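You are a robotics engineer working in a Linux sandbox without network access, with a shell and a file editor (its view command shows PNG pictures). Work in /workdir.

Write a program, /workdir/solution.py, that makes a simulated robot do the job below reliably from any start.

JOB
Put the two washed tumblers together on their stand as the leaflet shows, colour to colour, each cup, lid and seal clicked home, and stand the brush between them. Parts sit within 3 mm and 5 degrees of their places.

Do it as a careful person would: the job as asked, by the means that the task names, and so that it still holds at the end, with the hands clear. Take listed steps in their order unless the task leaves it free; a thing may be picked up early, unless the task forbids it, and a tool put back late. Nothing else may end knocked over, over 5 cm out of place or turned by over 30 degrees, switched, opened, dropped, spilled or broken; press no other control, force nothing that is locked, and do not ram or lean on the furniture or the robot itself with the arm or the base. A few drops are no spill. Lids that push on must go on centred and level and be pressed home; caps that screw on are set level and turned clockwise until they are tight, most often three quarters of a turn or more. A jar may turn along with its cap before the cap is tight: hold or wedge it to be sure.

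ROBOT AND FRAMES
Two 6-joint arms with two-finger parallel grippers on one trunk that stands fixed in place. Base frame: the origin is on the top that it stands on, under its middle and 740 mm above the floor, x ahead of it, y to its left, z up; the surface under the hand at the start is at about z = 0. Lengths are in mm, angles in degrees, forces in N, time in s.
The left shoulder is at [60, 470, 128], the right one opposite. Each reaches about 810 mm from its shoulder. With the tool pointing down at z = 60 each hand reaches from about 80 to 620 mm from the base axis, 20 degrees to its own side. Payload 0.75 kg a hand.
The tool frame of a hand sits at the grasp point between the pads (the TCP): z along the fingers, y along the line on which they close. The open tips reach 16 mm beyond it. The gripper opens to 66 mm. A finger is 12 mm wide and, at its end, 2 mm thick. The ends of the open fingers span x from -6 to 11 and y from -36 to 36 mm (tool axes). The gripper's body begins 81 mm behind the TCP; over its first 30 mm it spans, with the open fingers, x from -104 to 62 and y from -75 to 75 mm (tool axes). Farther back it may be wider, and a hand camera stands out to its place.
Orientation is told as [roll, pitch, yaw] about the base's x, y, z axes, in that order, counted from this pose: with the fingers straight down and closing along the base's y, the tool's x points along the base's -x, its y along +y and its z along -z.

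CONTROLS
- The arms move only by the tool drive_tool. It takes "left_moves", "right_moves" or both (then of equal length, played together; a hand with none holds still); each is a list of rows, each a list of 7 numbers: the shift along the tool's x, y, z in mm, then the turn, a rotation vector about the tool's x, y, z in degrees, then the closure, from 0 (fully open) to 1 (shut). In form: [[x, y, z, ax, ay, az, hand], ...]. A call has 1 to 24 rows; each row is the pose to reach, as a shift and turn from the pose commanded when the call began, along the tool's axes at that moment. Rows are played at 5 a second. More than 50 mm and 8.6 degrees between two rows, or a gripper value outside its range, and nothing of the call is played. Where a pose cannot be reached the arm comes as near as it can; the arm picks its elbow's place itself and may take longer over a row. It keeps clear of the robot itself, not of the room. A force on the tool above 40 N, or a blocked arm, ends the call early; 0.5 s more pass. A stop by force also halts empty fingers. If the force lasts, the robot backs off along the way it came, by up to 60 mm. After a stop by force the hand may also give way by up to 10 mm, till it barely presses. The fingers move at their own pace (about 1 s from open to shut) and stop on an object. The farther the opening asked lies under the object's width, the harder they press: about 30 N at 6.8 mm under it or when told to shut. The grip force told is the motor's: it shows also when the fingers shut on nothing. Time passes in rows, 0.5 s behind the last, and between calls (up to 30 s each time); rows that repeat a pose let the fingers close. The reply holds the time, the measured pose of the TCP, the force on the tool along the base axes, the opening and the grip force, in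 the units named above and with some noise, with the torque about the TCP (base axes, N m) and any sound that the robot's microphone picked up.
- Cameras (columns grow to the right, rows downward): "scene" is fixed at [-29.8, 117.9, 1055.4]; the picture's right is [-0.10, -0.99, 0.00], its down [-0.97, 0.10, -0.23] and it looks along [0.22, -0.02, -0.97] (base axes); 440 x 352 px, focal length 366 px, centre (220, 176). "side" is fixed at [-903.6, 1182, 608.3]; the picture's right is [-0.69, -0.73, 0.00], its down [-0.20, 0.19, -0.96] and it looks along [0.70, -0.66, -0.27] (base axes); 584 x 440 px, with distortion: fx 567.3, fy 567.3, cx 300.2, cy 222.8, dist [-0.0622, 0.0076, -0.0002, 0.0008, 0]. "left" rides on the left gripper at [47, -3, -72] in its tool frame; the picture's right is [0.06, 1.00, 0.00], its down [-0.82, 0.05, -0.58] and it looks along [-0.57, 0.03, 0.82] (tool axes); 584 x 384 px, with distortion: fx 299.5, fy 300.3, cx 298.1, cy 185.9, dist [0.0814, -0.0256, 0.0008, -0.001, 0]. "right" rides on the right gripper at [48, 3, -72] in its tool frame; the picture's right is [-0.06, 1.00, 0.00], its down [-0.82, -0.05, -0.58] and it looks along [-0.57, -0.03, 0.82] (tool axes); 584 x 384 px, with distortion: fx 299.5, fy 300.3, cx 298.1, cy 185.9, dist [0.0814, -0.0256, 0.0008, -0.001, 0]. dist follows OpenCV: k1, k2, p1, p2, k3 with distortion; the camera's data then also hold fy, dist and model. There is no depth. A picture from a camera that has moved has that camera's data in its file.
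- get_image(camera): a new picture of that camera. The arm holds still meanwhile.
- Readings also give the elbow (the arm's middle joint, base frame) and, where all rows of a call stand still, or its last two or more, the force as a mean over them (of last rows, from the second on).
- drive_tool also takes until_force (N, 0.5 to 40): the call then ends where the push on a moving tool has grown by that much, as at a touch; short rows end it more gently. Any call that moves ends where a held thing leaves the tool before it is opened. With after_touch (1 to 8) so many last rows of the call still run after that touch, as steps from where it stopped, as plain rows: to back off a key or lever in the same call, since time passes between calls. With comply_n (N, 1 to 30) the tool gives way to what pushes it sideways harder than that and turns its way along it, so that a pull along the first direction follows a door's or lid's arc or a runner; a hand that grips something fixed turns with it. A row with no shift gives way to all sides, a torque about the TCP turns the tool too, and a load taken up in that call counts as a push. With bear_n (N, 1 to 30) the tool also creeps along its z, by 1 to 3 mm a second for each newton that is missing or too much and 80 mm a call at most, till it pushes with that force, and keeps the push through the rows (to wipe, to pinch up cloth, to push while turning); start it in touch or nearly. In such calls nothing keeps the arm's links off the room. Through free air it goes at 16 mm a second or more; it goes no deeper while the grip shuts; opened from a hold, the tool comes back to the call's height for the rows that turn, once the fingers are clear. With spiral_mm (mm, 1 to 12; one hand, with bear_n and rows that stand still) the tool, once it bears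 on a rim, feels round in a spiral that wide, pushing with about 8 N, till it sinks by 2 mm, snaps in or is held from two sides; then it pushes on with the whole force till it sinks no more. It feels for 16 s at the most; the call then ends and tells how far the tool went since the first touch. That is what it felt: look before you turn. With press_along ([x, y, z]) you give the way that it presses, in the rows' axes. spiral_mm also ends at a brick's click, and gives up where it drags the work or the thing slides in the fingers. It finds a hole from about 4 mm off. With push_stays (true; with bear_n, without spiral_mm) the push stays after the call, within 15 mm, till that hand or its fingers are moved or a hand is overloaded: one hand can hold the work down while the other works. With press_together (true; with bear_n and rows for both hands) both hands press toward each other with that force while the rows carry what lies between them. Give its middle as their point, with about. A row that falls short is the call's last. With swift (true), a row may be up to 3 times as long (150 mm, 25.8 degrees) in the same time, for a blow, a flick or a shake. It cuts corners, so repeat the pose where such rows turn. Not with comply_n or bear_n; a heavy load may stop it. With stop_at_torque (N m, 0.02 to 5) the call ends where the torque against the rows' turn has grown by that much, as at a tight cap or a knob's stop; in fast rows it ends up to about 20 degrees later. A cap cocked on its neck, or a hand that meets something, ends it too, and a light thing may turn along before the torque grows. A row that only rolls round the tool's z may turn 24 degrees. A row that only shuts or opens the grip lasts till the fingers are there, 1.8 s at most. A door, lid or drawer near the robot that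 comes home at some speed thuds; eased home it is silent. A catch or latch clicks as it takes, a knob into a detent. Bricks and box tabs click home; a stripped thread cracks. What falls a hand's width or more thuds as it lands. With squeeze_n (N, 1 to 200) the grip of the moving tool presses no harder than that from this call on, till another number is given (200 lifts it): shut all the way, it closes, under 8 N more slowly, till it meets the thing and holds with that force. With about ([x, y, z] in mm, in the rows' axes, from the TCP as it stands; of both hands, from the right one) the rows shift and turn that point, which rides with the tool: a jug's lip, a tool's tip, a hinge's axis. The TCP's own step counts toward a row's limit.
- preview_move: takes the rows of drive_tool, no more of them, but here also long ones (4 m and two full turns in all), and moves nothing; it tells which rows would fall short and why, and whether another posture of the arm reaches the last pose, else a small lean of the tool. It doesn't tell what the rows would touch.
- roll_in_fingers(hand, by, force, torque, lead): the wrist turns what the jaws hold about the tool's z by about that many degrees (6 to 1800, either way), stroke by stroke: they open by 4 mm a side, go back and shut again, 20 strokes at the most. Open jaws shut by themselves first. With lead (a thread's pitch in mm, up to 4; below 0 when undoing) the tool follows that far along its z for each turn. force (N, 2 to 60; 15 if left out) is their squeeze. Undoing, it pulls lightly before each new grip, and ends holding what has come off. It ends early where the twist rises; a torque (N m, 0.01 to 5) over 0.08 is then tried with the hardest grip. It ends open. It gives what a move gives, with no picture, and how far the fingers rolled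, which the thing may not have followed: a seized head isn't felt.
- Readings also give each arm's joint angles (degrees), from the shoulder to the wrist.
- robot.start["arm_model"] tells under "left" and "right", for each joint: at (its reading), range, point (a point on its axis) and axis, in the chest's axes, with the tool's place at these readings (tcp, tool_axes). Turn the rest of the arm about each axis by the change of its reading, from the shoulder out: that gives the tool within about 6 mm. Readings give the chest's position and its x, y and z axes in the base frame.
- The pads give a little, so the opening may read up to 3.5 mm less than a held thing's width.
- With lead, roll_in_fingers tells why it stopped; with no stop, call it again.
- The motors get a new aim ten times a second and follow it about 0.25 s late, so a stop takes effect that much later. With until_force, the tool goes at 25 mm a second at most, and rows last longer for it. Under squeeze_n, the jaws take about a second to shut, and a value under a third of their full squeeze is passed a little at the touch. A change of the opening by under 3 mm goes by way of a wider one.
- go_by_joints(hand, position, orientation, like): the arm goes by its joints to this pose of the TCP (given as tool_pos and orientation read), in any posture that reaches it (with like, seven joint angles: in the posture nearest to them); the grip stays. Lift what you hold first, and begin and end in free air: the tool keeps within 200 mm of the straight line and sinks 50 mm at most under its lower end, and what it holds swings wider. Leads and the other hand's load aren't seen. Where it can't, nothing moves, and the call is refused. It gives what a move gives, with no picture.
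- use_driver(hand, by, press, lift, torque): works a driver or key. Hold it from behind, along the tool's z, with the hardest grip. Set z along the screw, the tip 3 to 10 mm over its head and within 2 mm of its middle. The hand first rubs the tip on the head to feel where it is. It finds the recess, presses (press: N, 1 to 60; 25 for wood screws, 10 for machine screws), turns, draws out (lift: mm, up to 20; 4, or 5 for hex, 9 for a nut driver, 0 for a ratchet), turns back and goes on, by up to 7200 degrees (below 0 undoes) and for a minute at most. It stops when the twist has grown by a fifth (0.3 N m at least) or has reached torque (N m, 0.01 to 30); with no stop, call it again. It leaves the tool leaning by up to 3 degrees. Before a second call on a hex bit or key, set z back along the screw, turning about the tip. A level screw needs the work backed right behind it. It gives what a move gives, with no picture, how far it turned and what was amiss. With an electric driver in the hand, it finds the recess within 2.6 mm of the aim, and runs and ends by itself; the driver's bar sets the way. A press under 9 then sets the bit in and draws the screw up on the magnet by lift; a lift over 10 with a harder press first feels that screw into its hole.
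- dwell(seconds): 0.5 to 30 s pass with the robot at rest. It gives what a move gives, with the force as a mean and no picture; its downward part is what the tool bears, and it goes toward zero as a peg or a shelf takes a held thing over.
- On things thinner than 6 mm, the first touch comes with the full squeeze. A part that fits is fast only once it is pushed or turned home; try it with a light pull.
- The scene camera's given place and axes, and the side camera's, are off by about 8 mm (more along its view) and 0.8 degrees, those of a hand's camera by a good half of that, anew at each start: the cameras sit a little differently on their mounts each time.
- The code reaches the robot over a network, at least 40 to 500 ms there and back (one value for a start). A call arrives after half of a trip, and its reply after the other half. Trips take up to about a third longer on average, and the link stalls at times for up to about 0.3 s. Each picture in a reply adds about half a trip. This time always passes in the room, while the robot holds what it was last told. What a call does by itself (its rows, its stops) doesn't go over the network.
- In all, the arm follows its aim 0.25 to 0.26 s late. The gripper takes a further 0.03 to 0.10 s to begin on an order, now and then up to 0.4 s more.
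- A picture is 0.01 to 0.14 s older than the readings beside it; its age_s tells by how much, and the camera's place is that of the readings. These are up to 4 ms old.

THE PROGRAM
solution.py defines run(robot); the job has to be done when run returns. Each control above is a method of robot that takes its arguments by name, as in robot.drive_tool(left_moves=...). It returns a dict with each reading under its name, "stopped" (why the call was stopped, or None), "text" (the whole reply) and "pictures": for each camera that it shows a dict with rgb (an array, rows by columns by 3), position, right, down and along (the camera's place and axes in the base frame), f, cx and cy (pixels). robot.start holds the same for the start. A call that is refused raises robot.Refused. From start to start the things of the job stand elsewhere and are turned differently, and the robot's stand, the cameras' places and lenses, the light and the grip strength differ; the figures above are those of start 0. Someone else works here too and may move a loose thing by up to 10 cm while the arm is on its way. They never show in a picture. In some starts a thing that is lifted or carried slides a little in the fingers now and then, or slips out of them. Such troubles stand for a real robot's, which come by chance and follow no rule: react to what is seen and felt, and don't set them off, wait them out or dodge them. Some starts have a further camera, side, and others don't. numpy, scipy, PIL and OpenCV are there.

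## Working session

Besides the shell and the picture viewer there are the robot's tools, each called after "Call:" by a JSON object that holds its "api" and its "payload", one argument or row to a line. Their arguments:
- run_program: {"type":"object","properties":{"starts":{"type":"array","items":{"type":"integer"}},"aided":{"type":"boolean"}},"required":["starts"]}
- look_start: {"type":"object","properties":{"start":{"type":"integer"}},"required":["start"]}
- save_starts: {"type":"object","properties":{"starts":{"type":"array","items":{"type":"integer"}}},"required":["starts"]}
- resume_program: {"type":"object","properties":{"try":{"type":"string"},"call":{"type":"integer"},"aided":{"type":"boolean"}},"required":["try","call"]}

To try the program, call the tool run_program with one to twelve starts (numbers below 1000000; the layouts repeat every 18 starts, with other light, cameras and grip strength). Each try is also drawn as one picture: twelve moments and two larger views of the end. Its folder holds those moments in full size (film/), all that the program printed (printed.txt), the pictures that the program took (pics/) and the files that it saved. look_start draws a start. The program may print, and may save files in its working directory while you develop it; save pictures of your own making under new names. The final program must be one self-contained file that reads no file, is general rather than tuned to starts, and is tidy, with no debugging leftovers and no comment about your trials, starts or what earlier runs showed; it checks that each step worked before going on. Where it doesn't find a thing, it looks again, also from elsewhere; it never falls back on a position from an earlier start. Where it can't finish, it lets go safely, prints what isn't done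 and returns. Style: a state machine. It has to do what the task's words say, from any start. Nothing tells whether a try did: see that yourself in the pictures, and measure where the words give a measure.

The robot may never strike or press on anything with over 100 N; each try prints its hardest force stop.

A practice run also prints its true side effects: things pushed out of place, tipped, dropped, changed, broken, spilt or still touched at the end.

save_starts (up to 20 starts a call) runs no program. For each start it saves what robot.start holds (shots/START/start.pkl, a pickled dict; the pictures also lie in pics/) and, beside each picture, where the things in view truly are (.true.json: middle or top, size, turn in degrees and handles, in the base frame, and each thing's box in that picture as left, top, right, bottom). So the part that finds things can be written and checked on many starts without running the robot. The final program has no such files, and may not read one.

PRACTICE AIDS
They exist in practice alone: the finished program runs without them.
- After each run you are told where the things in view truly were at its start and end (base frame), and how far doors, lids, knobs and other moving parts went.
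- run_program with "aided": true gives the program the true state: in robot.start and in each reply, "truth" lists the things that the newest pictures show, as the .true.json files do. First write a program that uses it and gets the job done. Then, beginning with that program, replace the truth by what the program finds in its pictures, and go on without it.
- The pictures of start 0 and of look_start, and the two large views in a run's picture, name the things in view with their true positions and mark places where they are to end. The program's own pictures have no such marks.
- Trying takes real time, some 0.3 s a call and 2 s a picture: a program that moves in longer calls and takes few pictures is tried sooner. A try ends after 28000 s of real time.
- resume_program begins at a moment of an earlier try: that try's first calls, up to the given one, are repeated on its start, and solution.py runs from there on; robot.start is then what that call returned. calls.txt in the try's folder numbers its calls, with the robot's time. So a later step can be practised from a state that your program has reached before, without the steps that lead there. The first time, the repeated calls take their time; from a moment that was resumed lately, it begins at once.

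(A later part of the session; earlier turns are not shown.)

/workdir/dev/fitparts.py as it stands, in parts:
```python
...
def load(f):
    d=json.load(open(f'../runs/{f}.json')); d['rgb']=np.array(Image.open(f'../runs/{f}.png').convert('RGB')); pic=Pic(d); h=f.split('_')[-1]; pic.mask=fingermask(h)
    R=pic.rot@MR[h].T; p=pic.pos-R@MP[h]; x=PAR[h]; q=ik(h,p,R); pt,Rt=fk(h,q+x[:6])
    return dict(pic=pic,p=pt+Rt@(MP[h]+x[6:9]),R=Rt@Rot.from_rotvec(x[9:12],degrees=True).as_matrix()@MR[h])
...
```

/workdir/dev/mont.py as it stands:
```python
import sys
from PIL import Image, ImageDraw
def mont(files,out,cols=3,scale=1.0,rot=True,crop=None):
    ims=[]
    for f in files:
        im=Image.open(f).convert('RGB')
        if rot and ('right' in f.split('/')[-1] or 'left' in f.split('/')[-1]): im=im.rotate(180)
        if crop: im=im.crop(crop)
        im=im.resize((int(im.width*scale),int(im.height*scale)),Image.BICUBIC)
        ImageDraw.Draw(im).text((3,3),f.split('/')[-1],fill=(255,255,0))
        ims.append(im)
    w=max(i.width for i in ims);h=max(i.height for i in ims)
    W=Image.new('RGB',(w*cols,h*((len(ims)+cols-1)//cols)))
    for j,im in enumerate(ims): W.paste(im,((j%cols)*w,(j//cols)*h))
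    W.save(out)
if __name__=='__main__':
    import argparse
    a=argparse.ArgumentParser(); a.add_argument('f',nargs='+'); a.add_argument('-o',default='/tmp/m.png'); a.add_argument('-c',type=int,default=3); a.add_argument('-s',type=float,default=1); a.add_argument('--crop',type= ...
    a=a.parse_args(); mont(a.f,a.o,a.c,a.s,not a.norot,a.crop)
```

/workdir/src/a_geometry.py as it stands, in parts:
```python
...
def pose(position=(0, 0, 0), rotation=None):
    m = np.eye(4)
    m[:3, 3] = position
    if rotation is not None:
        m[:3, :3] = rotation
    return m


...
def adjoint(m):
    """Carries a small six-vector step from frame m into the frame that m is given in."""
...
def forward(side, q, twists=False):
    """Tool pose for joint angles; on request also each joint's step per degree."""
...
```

```bash
cd /workdir; grep ease runs/009_*/printed.txt | cut -d: -f2- | cut -c1-150; ls -la runs/009_start0 runs/009_start5 | head -30
cat > dev/an1.py <<'E'
import sys,pickle; sys.path.insert(0,'/workdir/src')
from a_geometry import *
np.set_printoptions(precision=2,suppress=True,linewidth=170)
A=[]
for run in('009_start0','009_start5'):
    L=pickle.load(open(f'/workdir/runs/{run}/log.pkl','rb'))
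    for a,b in zip(L,L[1:]):
        if b[0] in('press','unpress'):
            _,s,aim,q,o=a; T,tw=forward(s,q,True); J=adjoint(pose(-T[:3,3]))@tw
            tau=(J[:3].T@o[s+'_contact_force'])*57.3/1000+J[3:].T@o[s+'_ft_torque']
            A.append((run,s,b[2],b[0],tau,q-aim))
for key in sorted({a[:3] for a in A}):
    B=[a for a in A if a[:3]==key and a[3]=='press']; tau=np.array([b[4] for b in B]); e=np.array([b[5] for b in B])
    print(key,[ (np.polyfit(tau[:,j],e[:,j],1).round(2).tolist(),tau[-1,j].round(1)) for j in(1,2,4)])
L=pickle.load(open('/workdir/runs/009_start5/log.pkl','rb')); qp=None
for a,b in list(zip(L,L[1:]))[:90]:
    if a[0]=='drive':
        if qp is not None: print('dq',a[3]-qp,'e',a[3]-a[2], ('err',a[3]-b[2],b[3]) if b[0]=='goal' else '')
        qp=a[3]
E
python3 dev/an1.py
```

```text
right ease 0.5 [ 0.86  0.16 -4.66 -0.07  0.61 -5.12  0.52  0.32 -3.48 -0.84 -0.   -2.31  0.35  0.16  0.9 ]
right ease 1.5 [-0.66 -0.66  1.05 -0.18  0.29  0.42 -0.44 -0.3  -0.69  0.4   0.16 -0.02 -0.18  0.17  0.32]
right ease 4.0 [ 0.03  0.66  0.18 -1.61  1.2   0.49 -0.97  0.64 -0.33  0.1   0.62 -0.33 -1.42  1.14  0.7 ]
right ease 0.5 [ 1.47  0.15 -1.08  0.97 -0.85 -0.74  0.13 -0.46 -1.09 -0.05 -0.28  0.93 -0.4  -0.08 -0.06]
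right ease 1.5 [-0.77 -0.22 -0.55  0.05 -0.82  0.92  0.83  0.23  0.22  0.5   0.51 -0.22  0.51 -1.1  -0.66]
right ease 4.0 [-0.87 -0.54  0.02  0.46  0.85  0.62  0.27 -0.27 -0.43  0.7  -0.64 -0.57  0.02  0.01  1.11]
right ease 0.5 [ 0.63 -0.23  1.34 -0.42 -0.18  0.88  0.15  0.52 -0.19 -0.85 -0.23 -1.1   0.82  0.11  0.22]
right ease 1.5 [-1.89  0.02  0.15 -0.78  0.67 -0.84 -0.61  0.97  1.33  1.38  2.12  2.2  -0.79 -0.39  0.1 ]
right ease 4.0 [ 0.75  0.27  0.89  0.56 -0.32  0.5   0.78  0.01  0.34  0.47 -0.23 -1.25  0.41 -0.74  0.71]
left ease 0.5 [-0.7  -0.57 -0.8   0.38  1.33  0.39  0.04 -0.62 -0.1   0.31  0.29  0.   -0.22 -0.6   0.3 ]
left ease 1.5 [ 0.43  0.63 -1.46  0.31 -0.55 -0.86 -0.15 -0.27  0.28 -0.8   0.68 -0.71 -0.01 -0.58  2.04]
left ease 4.0 [ 0.63 -0.15  1.71  0.25 -0.61  0.61  0.03  0.09  0.1   0.26 -0.13  0.18  0.57 -0.49  0.07]
left ease 0.5 [-0.25 -0.21  1.9  -0.27 -0.61 -0.22 -0.31  0.1  -0.87  0.48 -0.36  0.49 -0.24  0.25 -0.06]
left ease 1.5 [ 0.94 -0.71 -7.75 -0.06  0.57 -2.01 -0.07  0.12 -0.68 -0.03  0.62  0.12 -0.69 -0.22 -1.07]
left ease 4.0 [ 1.9  -0.51  3.61 -0.55 -1.    0.37 -0.64 -0.61 -0.53 -0.11 -0.69  0.21  0.86 -0.43  0.47]
left ease 0.5 [-0.2   0.48 -1.56 -0.54  0.29  1.85 -0.34 -0.83 -2.37 -0.5  -0.25 -3.86 -0.96  0.47 -0.28]
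left ease 1.5 [ 0.33 -0.05  1.59 -0.06  1.07 -0.15 -0.03  0.62  0.44  0.55 -0.15  1.09  0.06  0.54 -0.45]
left ease 4.0 [-0.3  -0.48 -1.03  0.19 -0.21  1.11  0.5   0.92 -0.8   0.85  0.58  1.14  1.09 -0.16  0.86]
right ease 0.5 [-1.51  1.05 -1.61  1.14  0.2   0.89 -0.33  0.5  -2.47 -0.42  0.41 -1.31 -0.3   0.7  -1.92]
right ease 1.5 [-0.68 -0.23  0.76 -0.75  1.16  0.06 -0.07  0.15  0.22  0.16 -0.08  0.23  0.04 -0.52  1.18]
right ease 4.0 [-0.02 -0.16  0.7  -0.9   0.66 -0.84  0.38 -0.49 -0.11  0.52 -0.35 -0.04 -0.05 -0.04 -0.14]
right ease 0.5 [ 0.5   0.78  2.1   0.41 -0.13 -1.71 -0.   -0.67 -1.42  0.02  0.09  0.72 -0.14 -0.44  0.82]
right ease 1.5 [ 1.05 -0.3   0.94  1.33 -0.43  1.18  0.09  1.07  0.69 -0.69  0.6  -0.9  -0.   -0.39  0.13]
right ease 4.0 [ 0.42  0.08  0.03  0.26 -0.01 -0.19  0.34  0.03 -0.15 -0.14 -0.24 -0.27 -0.32 -0.46  0.4 ]
right ease 0.5 [ 0.57 -1.19  0.23 -0.53 -0.92  1.56  0.59  0.57 -0.76  0.35  0.31  0.1  -0.03  0.26 -0.92]
right ease 1.5 [ 0.5  -0.37 -0.51  0.04 -0.53 -0.44 -0.33 -0.4   0.57 -0.12  0.25  0.6  -0.78  0.24 -0.61]
right ease 4.0 [-0.03  0.79  0.64  0.08  0.85  0.36 -0.41 -0.24  0.15 -0.16  0.54  0.42 -0.6   0.52 -0.49]
left ease 0.5 [-0.24  0.01 -0.47 -0.28 -0.1   0.87  0.47  0.88  0.13  1.39  0.66 -0.14  1.14  1.37  0.52]
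left ease 1.5 [-0.55 -1.   -0.64 -0.62 -0.59  0.05 -1.03 -0.29 -0.87 -0.8  -0.52  0.19 -1.36  0.39  0.33]
left ease 4.0 [-0.93 -0.22 -0.27 -1.15 -1.3  -0.78 -0.81 -1.32  0.58 -1.05 -0.78  0.24 -0.81 -0.45  0.2 ]
left ease 0.5 [-1.91 -0.95  0.19 -0.45  0.04  0.36  0.64  0.12 -0.26  0.63 -0.14  0.99  0.15 -0.03  0.25]
left ease 1.5 [ 0.65 -0.02 -6.09  0.58 -0.29 -1.96 -0.26  0.34 -1.24  0.22  1.28  0.32  0.18 -1.13 -3.67]
left ease 4.0 [ 1.36  1.    0.51 -0.36  0.25 -0.85  0.1  -0.36  1.2   0.65 -0.53  0.69  0.33  0.19  0.55]
left ease 0.5 [-0.31  0.51 -0.99  0.37 -0.31 -1.32  0.08 -0.6   1.13 -0.34  0.26 -0.32 -0.07 -0.05  0.42]
left ease 1.5 [ 1.08  0.21  1.87  0.39  0.26  0.91 -0.07  0.76 -0.6   0.21 -0.33 -0.04  0.46  0.02  0.61]
left ease 4.0 [-0.17  1.47 -1.08 -0.42 -0.56 -1.34 -0.23  0.03 -1.27 -0.63  0.05 -1.78  0.2  -0.62  1.41]
runs/009_start0:
total 2024
drwxr-xr-x  4 agent agent    4096 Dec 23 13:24 .
drwxr-xr-x 11 agent agent    4096 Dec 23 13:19 ..
-rw-r--r--  1 agent agent    4830 Jan  1  1970 calls.txt
drwxr-xr-x  2 agent agent    4096 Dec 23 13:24 film
-rw-r--r--  1 agent agent 1136513 Jan  1  1970 film.png
-rw-r--r--  1 agent agent  883759 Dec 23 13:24 log.pkl
drwxr-xr-x  2 agent agent    4096 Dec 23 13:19 pics
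-rw-r--r--  1 agent agent    8799 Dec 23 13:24 printed.txt
-rw-r--r--  1 agent agent    9590 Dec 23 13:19 solution.py

runs/009_start5:
total 2076
drwxr-xr-x  4 agent agent    4096 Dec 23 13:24 .
drwxr-xr-x 11 agent agent    4096 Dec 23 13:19 ..
-rw-r--r--  1 agent agent    4352 Jan  1  1970 calls.txt
drwxr-xr-x  2 agent agent    4096 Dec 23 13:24 film
-rw-r--r--  1 agent agent 1284470 Jan  1  1970 film.png
-rw-r--r--  1 agent agent  794611 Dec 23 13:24 log.pkl
drwxr-xr-x  2 agent agent    4096 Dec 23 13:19 pics
-rw-r--r--  1 agent agent    7496 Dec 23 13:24 printed.txt
-rw-r--r--  1 agent agent    9590 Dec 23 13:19 solution.py
('009_start0', 'left', 400) [([0.11, 0.29], np.float64(-9.3)), ([0.24, 0.1], np.float64(-2.1)), ([0.51, 0.39], np.float64(2.7))]
('009_start0', 'left', 520) [([0.16, 0.45], np.float64(-12.7)), ([-0.1, -0.06], np.float64(-1.2)), ([0.44, 0.41], np.float64(2.2))]
('009_start0', 'right', 260) [([0.11, -0.0], np.float64(-7.6)), ([0.21, 0.15], np.float64(-2.8)), ([0.58, 0.23], np.float64(2.3))]
('009_start0', 'right', 400) [([0.13, 0.15], np.float64(-9.9)), ([0.09, 0.26], np.float64(-1.9)), ([0.52, -0.15], np.float64(2.9))]
('009_start0', 'right', 520) [([0.13, 0.3], np.float64(-12.7)), ([0.14, 0.3], np.float64(-1.2)), ([0.5, 0.08], np.float64(2.4))]
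('009_start5', 'left', 260) [([0.14, 0.18], np.float64(-6.9)), ([0.05, -0.12], np.float64(-2.1)), ([0.39, 0.41], np.float64(2.4))]
('009_start5', 'left', 400) [([0.15, 0.27], np.float64(-10.9)), ([0.07, 0.13], np.float64(-1.4)), ([0.55, -0.15], np.float64(3.7))]
('009_start5', 'right', 260) [([0.11, -0.02], np.float64(-6.0)), ([0.11, 0.12], np.float64(-2.2)), ([0.48, 0.03], np.float64(2.0))]
('009_start5', 'right', 400) [([0.12, 0.43], np.float64(-9.2)), ([0.12, -0.16], np.float64(-2.2)), ([0.44, 0.41], np.float64(2.6))]
dq [ 29.08  41.08 -47.66  -0.81   4.49  24.46] e [-0.22  0.22  1.09  0.13 -0.02 -0.  ] 
dq [ 0.17 -0.1   7.74  0.24 -7.86 -0.27] e [-0.05  1.72 -0.17 -0.12  0.53  0.04] ('err', array([ 0.17,  0.3 , -0.17,  0.13,  0.18, -0.16]), 0.5)
dq [-0.27 -0.04  1.12 -0.15 -1.37  0.08] e [ 0.12  1.8  -0.55  0.14  0.77 -0.16] ('err', array([-0.1 ,  0.17, -0.43, -0.03,  0.29, -0.1 ]), 0.5)
dq [ 0.25 -0.03  1.45 -0.19 -1.49  0.25] e [-0.07  1.71 -0.07 -0.05  0.22  0.08] ('err', array([ 0.15,  0.08,  0.35, -0.22, -0.46,  0.14]), 0.5)
dq [-0.07 -0.01  0.37  0.19 -0.39 -0.04] e [ 0.23  1.7   0.06 -0.19  0.05  0.17] ('err', array([ 0.08,  0.01,  0.23, -0.03, -0.31,  0.08]), 0.5)
dq [ 0.01  0.4   1.41 -0.02 -1.68  0.02] e [ 0.24  0.37  0.06 -0.21 -0.06  0.17] ('err', array([ 0.09,  0.19,  0.07, -0.05, -0.2 ,  0.08]), 0.5)
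dq [-27.44 -45.33  45.2    8.04 -21.72 -42.41] e [ 0.03  0.88  0.03 -0.11  0.24  0.  ] 
dq [ 0.32  1.45  6.69  0.32 -8.35 -0.92] e [ 0.09 -0.    0.2  -0.47  0.04  0.31] ('err', array([ 0.2 , -0.32,  0.17, -0.33, -0.13,  0.28]), 1.5)
dq [-0.16  0.83  0.99  0.95 -1.43 -0.69] e [0.11 0.15 0.1  0.06 0.17 0.12] ('err', array([ 0.04,  0.06, -0.05,  0.43,  0.09, -0.11]), 1.5)
dq [ 0.01  0.24  0.52 -0.38 -0.74 -0.01] e [ 0.11  0.19 -0.    0.1   0.31  0.2 ] ('err', array([ 0.04,  0.05, -0.12, -0.05,  0.17,  0.04]), 1.5)
dq [-0.02  0.12  0.53  0.02 -0.79 -0.05] e [ 0.12  0.15  0.   -0.18  0.27  0.26] ('err', array([ 0.03, -0.02, -0.03, -0.12,  0.01,  0.11]), 1.5)
dq [ 0.01  0.55  1.36  0.12 -1.9  -0.43] e [ 0.13 -0.   -0.09 -0.35  0.48  0.26] ('err', array([ 0.03, -0.16, -0.1 , -0.28,  0.21,  0.11]), 1.5)
dq [ 20.16 -12.02  -0.83 -30.92  11.15  65.39] e [-0.38  0.73  1.    0.65 -0.35 -0.68] 
dq [ 0.44  1.56  6.86 -3.23 -7.62  5.3 ] e [-0.23 -0.24  0.12  0.29  0.17 -0.13] ('err', array([ 0.03, -0.28,  0.18, -0.2 , -0.25,  0.33]), 4.0)
dq [ 0.02  0.76  1.23 -0.2  -1.6   0.21] e [-0.21 -0.2   0.24  0.6  -0.03 -0.7 ] ('err', array([ 0.05, -0.04,  0.17,  0.25, -0.27, -0.47]), 4.0)
dq [-0.02  0.48  0.32 -0.8  -0.22  1.2 ] e [ 0.13 -0.02  0.06  0.33  0.36 -0.36] ('err', array([ 0.04,  0.16, -0.12, -0.2 ,  0.31,  0.21]), 4.0)
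dq [ 0.01  0.27  0.41 -0.3  -0.58  0.79] e [ 0.14  0.13 -0.07  0.17  0.59  0.17] ('err', array([ 0.05,  0.21, -0.17, -0.22,  0.33,  0.58]), 4.0)
dq [-0.09  0.38  1.93 -0.91 -2.8   0.86] e [ 0.05 -0.14  0.27  0.1   0.05 -0.01] ('err', array([-0.04, -0.21,  0.29, -0.14, -0.45, -0.  ]), 4.0)
dq [ 11.13  50.17 -71.56  17.6   18.4  -31.99] e [ 0.01  0.52  0.81 -0.14  0.14  0.06] 
dq [-0.28 -0.03  6.6  -0.87 -7.38  1.42] e [ 0.07  1.52 -0.28  0.22  0.44 -0.38] ('err', array([-0.03,  0.06, -0.46,  0.08,  0.26, -0.37]), 0.5)
dq [-0.02  0.35  1.62 -0.27 -1.59  0.8 ] e [ 0.05  0.52 -0.17  0.2   0.41 -0.17] ('err', array([-0.04,  0.19, -0.03,  0.  ,  0.05,  0.09]), 0.5)
dq [-0.01 -0.02  0.75 -0.02 -0.73  0.2 ] e [-0.12  1.49 -0.01  0.29  0.4  -0.08] ('err', array([-0.05,  0.04,  0.15,  0.09,  0.  ,  0.12]), 0.5)
dq [ 0.01  0.01  0.23 -0.01 -0.51 -0.02] e [-0.1   0.41 -0.09  0.35  0.4  -0.09] ('err', array([-0.04, -0.06, -0.04,  0.15,  0.  , -0.02]), 0.5)
dq [-0.03  0.27  1.48 -0.19 -1.7   0.52] e [-0.13  0.31  0.01  0.43  0.38 -0.06] ('err', array([-0.07, -0.16,  0.09,  0.23, -0.01,  0.05]), 0.5)
dq [-13.68 -20.22  12.83  10.7   22.6  -20.01] e [ 0.35  1.31  0.19 -0.35 -0.38  0.48] 
dq [-0.45  0.67  6.36  0.21 -7.33 -0.4 ] e [ 0.09  0.19  0.22 -0.21  0.12  0.21] ('err', array([-0.18, -0.17,  0.08,  0.08, -0.27, -0.16]), 1.5)
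dq [ 0.19  0.45  0.91 -0.53 -1.12  0.41] e [-0.05  0.21  0.02 -0.08  0.29  0.15] ('err', array([ 0.01, -0.03, -0.17, -0.44,  0.09,  0.22]), 1.5)
dq [-0.01  0.37  0.37  0.61 -0.55 -0.52] e [-0.06  0.4  -0.31 -0.07  0.53 -0.05] ('err', array([ 0.01,  0.18, -0.37,  0.17,  0.27, -0.31]), 1.5)
dq [ 0.   -0.01  0.92  0.09 -1.   -0.01] e [-0.05  1.32 -0.07  0.32  0.27 -0.25] ('err', array([ 0.01,  0.04,  0.13,  0.27, -0.18, -0.33]), 1.5)
dq [-0.01  0.32  1.37 -0.36 -1.77  0.09] e [-0.07  0.23  0.03 -0.02  0.21 -0.2 ] ('err', array([-0.  , -0.11,  0.14, -0.07, -0.11, -0.28]), 1.5)
dq [ 19.45   2.88 -12.96   5.57  -4.13 -14.75] e [-0.1   0.2   1.1  -0.4   0.28  0.25] 
dq [-0.01  1.44  5.57  0.73 -6.93 -0.91] e [-0.11  0.38 -0.32 -0.32  0.67  0.27] ('err', array([-0.05,  0.17, -0.31, -0.01,  0.4 ,  0.09]), 4.0)
dq [-0.    0.34  1.14  0.17 -1.46 -0.21] e [-0.14  0.49 -0.48 -0.27  0.92  0.3 ] ('err', array([-0.05,  0.16, -0.26,  0.05,  0.37,  0.05]), 4.0)
dq [ 0.    0.06  0.79  0.06 -1.13 -0.48] e [-0.13  0.54 -0.4  -0.22  0.76 -0.05] ('err', array([-0.05,  0.02,  0.01,  0.04, -0.05, -0.34]), 4.0)
dq [ 0.01  0.08  0.51  0.16 -0.58 -0.22] e [-0.12  0.4  -0.27 -0.06  0.68 -0.4 ] ('err', array([-0.04, -0.05,  0.13,  0.16, -0.1 , -0.48]), 4.0)
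dq [ 0.    0.45  1.23  0.19 -1.67  0.29] e [-0.12  0.32 -0.21  0.14  0.72 -0.22] ('err', array([-0.04, -0.12,  0.1 ,  0.19,  0.01,  0.04]), 4.0)
dq [-20.8  -14.75  10.94  23.01  -1.19 -35.33] e [ 0.46  1.19 -0.03 -0.8   0.17  0.86] 
dq [-0.47  1.91  5.73  5.33 -6.52 -7.17] e [ 0.21  0.05  0.39 -0.21 -0.2   0.19] ('err', array([-0.16, -0.31,  0.49,  0.44, -0.53, -0.43]), 0.5)
dq [ 0.07  0.64  0.4   0.49 -0.27 -1.  ] e [-0.17 -0.09  0.16 -0.5   0.43  0.28] ('err', array([-0.08, -0.23, -0.09, -0.16,  0.47, -0.04]), 0.5)
dq [ 0.04  0.75  0.44  0.88 -1.11 -0.83] e [-0.13  0.21  0.06 -0.31  0.29  0.15] ('err', array([-0.04,  0.23, -0.12,  0.15,  0.  , -0.14]), 0.5)
dq [ 0.06  0.09  0.3   0.09 -0.37 -0.  ] e [-0.07  0.3  -0.07 -0.56  0.39  0.61] ('err', array([ 0.02,  0.09, -0.17, -0.21,  0.1 ,  0.42]), 0.5)
dq [-0.01  0.87  1.26  1.84 -1.63 -2.36] e [-0.07  0.3  -0.06 -0.31  0.39  0.21] ('err', array([ 0.01,  0.16, -0.04,  0.04,  0.02,  0.02]), 0.5)
dq [  2.56 -13.98  -2.89 -41.73  18.77  67.98] e [-0.    1.14  0.98 -0.07 -0.    0.14] 
dq [-0.39  1.59  6.45  0.1  -8.51  0.02] e [-0.05  0.18  0.17  0.49  0.   -0.38] ('err', array([-0.31, -0.07,  0.22,  0.54, -0.37, -0.41]), 1.5)
dq [ 0.23  0.5   1.05 -0.61 -1.32  0.48] e [-0.11  0.16  0.23  0.02  0.03 -0.09] ('err', array([-0.08, -0.04,  0.13,  0.06, -0.09, -0.12]), 1.5)
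dq [ 0.03  0.14  0.48  0.01 -0.67  0.08] e [-0.13  0.01  0.25  0.14  0.11 -0.2 ] ('err', array([-0.05, -0.16,  0.05,  0.15,  0.05, -0.15]), 1.5)
dq [ 0.01  0.35  0.22  0.01 -0.49  0.02] e [-0.12  0.06  0.1   0.21  0.26 -0.26] ('err', array([-0.03, -0.  , -0.14,  0.21,  0.17, -0.2 ]), 1.5)
dq [ 0.08  0.71  1.58 -0.22 -2.3   0.48] e [-0.04  0.05  0.25  0.19  0.1  -0.05] ('err', array([ 0.05, -0.  ,  0.12,  0.19, -0.1 ,  0.  ]), 1.5)
dq [  9.41 -11.82  -4.15   0.38  22.5    3.5 ] e [ 0.09  1.01  0.97 -0.04 -0.27  0.21] 
```

```bash
cd /workdir
cat dev/fitparts.py | head -50; python3 - <<'E'
import pickle,numpy as np
s=pickle.load(open('/workdir/shots/0/start.pkl','rb')); d=s['pictures']['right']; print({k:v for k,v in d.items() if k!='rgb'}); print(s.keys())
L=pickle.load(open('/workdir/runs/007_start3/log.pkl','rb'))
for n,k,o in L[1:8]:
    if n=='get_image': print({k:v for k,v in list(o['pictures'].values())[0].items() if k!='rgb'})
print(L[1][2]['text'])
E
python3 dev/mont.py runs/007_start3/pics/036_right.png runs/007_start3/pics/038_right.png runs/007_start3/pics/010_right.png runs/007_start3/pics/049_left.png -c 2 -s 1.6
```

```text
from vis0 import *
import json,sys
from PIL import Image
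np.set_printoptions(precision=2,suppress=True,linewidth=170)
PAR={'right':np.array([-0.04,0.36,-0.1,-1.4,0.56,-0.75,-3.48,-3.23,-1.88,0.13,-0.25,-0.01]),'left':np.array([0.62,-0.16,0.45,-1.31,-1.1,4.14,4.19,2.98,-5.42,0.07,-0.62,-0.33])}
MP={'left':np.array([47.5,-2.9,-71.7]),'right':np.array([47.5,2.9,-71.3])}; MR={h:Rot.from_euler('xyz',[-35.12,0,a],degrees=True).as_matrix() for h,a in(('left',86.58),('right',93.47))}
def load(f):
    d=json.load(open(f'../runs/{f}.json')); d['rgb']=np.array(Image.open(f'../runs/{f}.png').convert('RGB')); pic=Pic(d); h=f.split('_')[-1]; pic.mask=fingermask(h)
    R=pic.rot@MR[h].T; p=pic.pos-R@MP[h]; x=PAR[h]; q=ik(h,p,R); pt,Rt=fk(h,q+x[:6])
    return dict(pic=pic,p=pt+Rt@(MP[h]+x[6:9]),R=Rt@Rot.from_rotvec(x[9:12],degrees=True).as_matrix()@MR[h])
A='005_start3/pics/';B='007_start3/pics/'
SPEC={
'seal':(dict(r0=7,z0=1.5,r1=8.3,z1=7,r2=13.5,z2=17,r3=11.7,H=19,rf=7.2,zf=15.5,rh=4.8),lambda r0,z0,r1,z1,r2,z2,r3,H,rf,zf,rh:[(rh,0),(r0,0),(r1,z0),(r1,z1),(r2,z1),(r2,z2),(r3,H),(rf,H),(rh,zf)],(6,7),dict(r2=13.4),
   [(A+'019_right',285,-305),(A+'023_right',285,-305),(A+'028_right',285,-305),(B+'072_left',438,314),(B+'074_left',438,314)]),
'lid':(dict(r0=24,z0=1.5,r1=25.5,z1=8,r2=29.5,z2=19.5,r3=27.5,H=22,rf=10.5,zf=20.5,rh=9),lambda r0,z0,r1,z1,r2,z2,r3,H,rf,zf,rh:[(rh,0),(r0,0),(r1,z0),(r1,z1),(r2,z1),(r2,z2),(r3,H),(rf,H),(rh,zf)],(7,8),dict(r2=29.4),
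   [(A+'007_right',443,-304),(A+'011_right',443,-304),(B+'065_left',229,192),(B+'067_left',229,192),(B+'060_left',443,-304),(A+'028_right',443,-304)]),
'boot':(dict(r0=26,z0=2,r1=28.5,r2=29.5,H=30,ri=27,rb=24,zb=4),lambda r0,z0,r1,r2,H,ri,rb,zb:[(0,0),(r0,0),(r1,z0),(r2,H),(ri,H),(rb,zb),(0,zb)],(3,4,5),dict(r2=29.5),
   [(B+'057_left',270,22),(B+'060_left',270,22),(B+'020_right',474,-108),(B+'020_right',270,22),(B+'010_right',270,22),(B+'010_right',474,-108),(B+'067_left',270,22)]),
'cup':(dict(r0=21,z0=2,r1=23.5,ra=24,rb=25.5,rc=27.5,rd=28.5,z2=96,r2=29,H=105,ri=27),lambda r0,z0,r1,ra,rb,rc,rd,z2,r2,H,ri:[(0,0),(r0,0),(r1,z0),(ra,25),(rb,45),(rc,65),(rd,80),(r2,z2),(r2,H),(ri,H),(20,4),(0,4)],(7,),dict(r2=28.9),
   [(B+'079_left',479,160),(B+'081_left',479,160),(B+'084_left',479,160),(B+'074_left',479,160),(B+'067_left',453,48),(B+'027_right',453,48),(B+'010_right',453,48)])}
tiles=[]
for name,(p0,fun,marks,fix,views) in SPEC.items():
    th=np.array(list(p0.values()),float); th00=th.copy(); n=len(th); V=[]
    for f,x,y in views:
        v=load(f); v['p']=v['p']-[x,y,0]; V.append(v)
    def match(v,Rr):
        pic,R,p=v['pic'],v['R'],v['p']; pr=fun(*th); S=lathe_samples(pr,marks,p); X,T=lathe_xyz(pr,S)
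        u=pic.proj((X-p)@R); t=unit(pic.proj((X+T*.5-p)@R)-u); nn=t[:,::-1]*[1,-1]
        ok=(u>3).all(1)&(u<[pic.w-4,pic.h-4]).all(1)&~hidden(X,p,[(pr,np.zeros(3))]); ui=np.clip(u,0,[pic.w-1,pic.h-1]).astype(int); ok&=~pic.mask[ui[:,1],ui[:,0]]
        d,g=pic.search(u,nn,Rr); ok&=g>5; v.update(S=S[ok],n=nn[ok],u=(u+nn*d[:,None])[ok])
    def res(x,v,th):
        X,_=lathe_xyz(fun(*th),v['S']); return ((v['pic'].proj((X-v['p']-x)@v['R'])-v['u'])*v['n']).sum(1)
    for it,Rr in enumerate((10,8,6,5,4,3,3,3,2,2,2)):
        for v in V: match(v,Rr)
        W=np.array([100 if k in fix or it<3 else 1.0 for k in p0]); T0=np.array([fix.get(k,p0[k]) for k in p0])
        r=least_squares(lambda x:np.concatenate([res(x[n+3*k:n+3+3*k],v,x[:n]) for k,v in enumerate(V)]+[x[n:]*.1]+[(x[:n]-T0)*W/5]*25),np.r_[th,np.zeros(3*len(V))],loss='soft_l1',f_scale=Rr/10,max_nfev=10)
        th=r.x[:n]
        for k,v in enumerate(V): v['p']=v['p']+r.x[n+3*k:n+3+3*k]
    print(name,dict(zip(p0,np.round(th,2).tolist())),[round(float(np.median(np.abs(res(np.zeros(3),v,th)))),2) for v in V])
    for v in V[:4]:
        pic=v['pic']; X,_=lathe_xyz(fun(*th),v['S']); U=pic.proj((X-v['p'])@v['R']); c=(U.max(0)+U.min(0))/2; s=300/(np.ptp(U,axis=0).max()+12)
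        im=cv2.warpAffine(pic.rgb,np.array([[-s,0,150+s*c[0]],[0,-s,150+s*c[1]]]),(300,300),flags=cv2.INTER_CUBIC)
        for u in U: cv2.circle(im,tuple(np.round(150-(u-c)*s).astype(int).tolist()),1,(255,0,255),-1)
        tiles.append(im[...,::-1])
cv2.imwrite('/tmp/m.png',np.vstack([np.hstack(tiles[i:i+4]) for i in range(0,16,4)]))
{'position': array([241.4,   1.3, 283.6]), 'right': array([ 0.057 ,  0.9982, -0.0141]), 'down': array([ 0.822 , -0.0389,  0.5681]), 'along': array([ 0.5666, -0.0439, -0.8229]), 'f': 299.5, 'cx': 298.1, 'cy': 185.9, 'fy': 300.3, 'dist': array([ 0.0814, -0.0256,  0.0008, -0.001 ,  0.    ]), 'model': 'radial', 'age_s': 0.039}
dict_keys(['stopped', 'text', 'clock', 'left_tool_pos', 'left_orientation', 'left_contact_force', 'left_ft_torque', 'left_grip_width', 'left_gripper_force', 'left_joint angles', 'left_elbow', 'right_tool_pos', 'right_orientation', 'right_contact_force', 'right_ft_torque', 'right_grip_width', 'right_gripper_force', 'right_joint angles', 'right_elbow', 'chest position', 'chest axes', 'pictures', 'arm_model'])
{'position': array([ 320.6, -157.8,  284.3]), 'right': array([-0.7241,  0.6897, -0.0016]), 'down': array([0.5588, 0.5881, 0.5848]), 'along': array([ 0.4043,  0.4225, -0.8112]), 'f': 299.5, 'cx': 298.1, 'cy': 185.9, 'fy': 300.3, 'dist': array([ 0.0814, -0.0256,  0.0008, -0.001 ,  0.    ]), 'model': 'radial', 'age_s': 0.106}
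{'position': array([ 363.4, -105.9,  248.6]), 'right': array([-0.7261,  0.6875, -0.018 ]), 'down': array([0.6401, 0.6852, 0.3477]), 'along': array([ 0.2513,  0.2409, -0.9374]), 'f': 299.5, 'cx': 298.1, 'cy': 185.9, 'fy': 300.3, 'dist': array([ 0.0814, -0.0256,  0.0008, -0.001 ,  0.    ]), 'model': 'radial', 'age_s': 0.104}
{'position': array([ 283.5, -199.4,  204.2]), 'right': array([-0.7264,  0.6871,  0.0173]), 'down': array([0.4065, 0.4092, 0.8169]), 'along': array([ 0.5542,  0.6004, -0.5766]), 'f': 299.5, 'cx': 298.1, 'cy': 185.9, 'fy': 300.3, 'dist': array([ 0.0814, -0.0256,  0.0008, -0.001 ,  0.    ]), 'model': 'radial', 'age_s': 0.103}
clock: 2.2
left_tool_pos: [330.0, 329.6, 259.9]
left_orientation: [0.0, -0.1, -27.4]
left_contact_force: [2.1, -1.4, 1.2]
left_ft_torque: [0.03, 0.07, 0.03]
left_grip_width: 66.0
left_gripper_force: 0.0
left_joint angles: [27.5, -10.2, 0.0, 95.3, 0.0, 94.9, 0.1]
left_elbow: [65.2, 467.0, 434.1]
right_tool_pos: [274.9, -89.1, 275.4]
right_orientation: [-0.7, 0.5, 0.2]
right_contact_force: [-0.3, 0.0, -0.1]
right_ft_torque: [0.05, -0.03, -0.02]
right_grip_width: 66.0
right_gripper_force: 0.1
right_joint angles: [60.5, 18.5, 0.0, 55.7, 0.1, 106.7, 60.3]
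right_elbow: [134.9, -338.1, 393.9]
left joints allow a turn about the tool's z of: [170.0, -170.0]
chest position: [0.0, 0.1, 128.0]
chest axes: [[1.0, 0.0, 0.0], [0.0, 1.0, 0.0], [0.0, 0.0, 1.0]]
```

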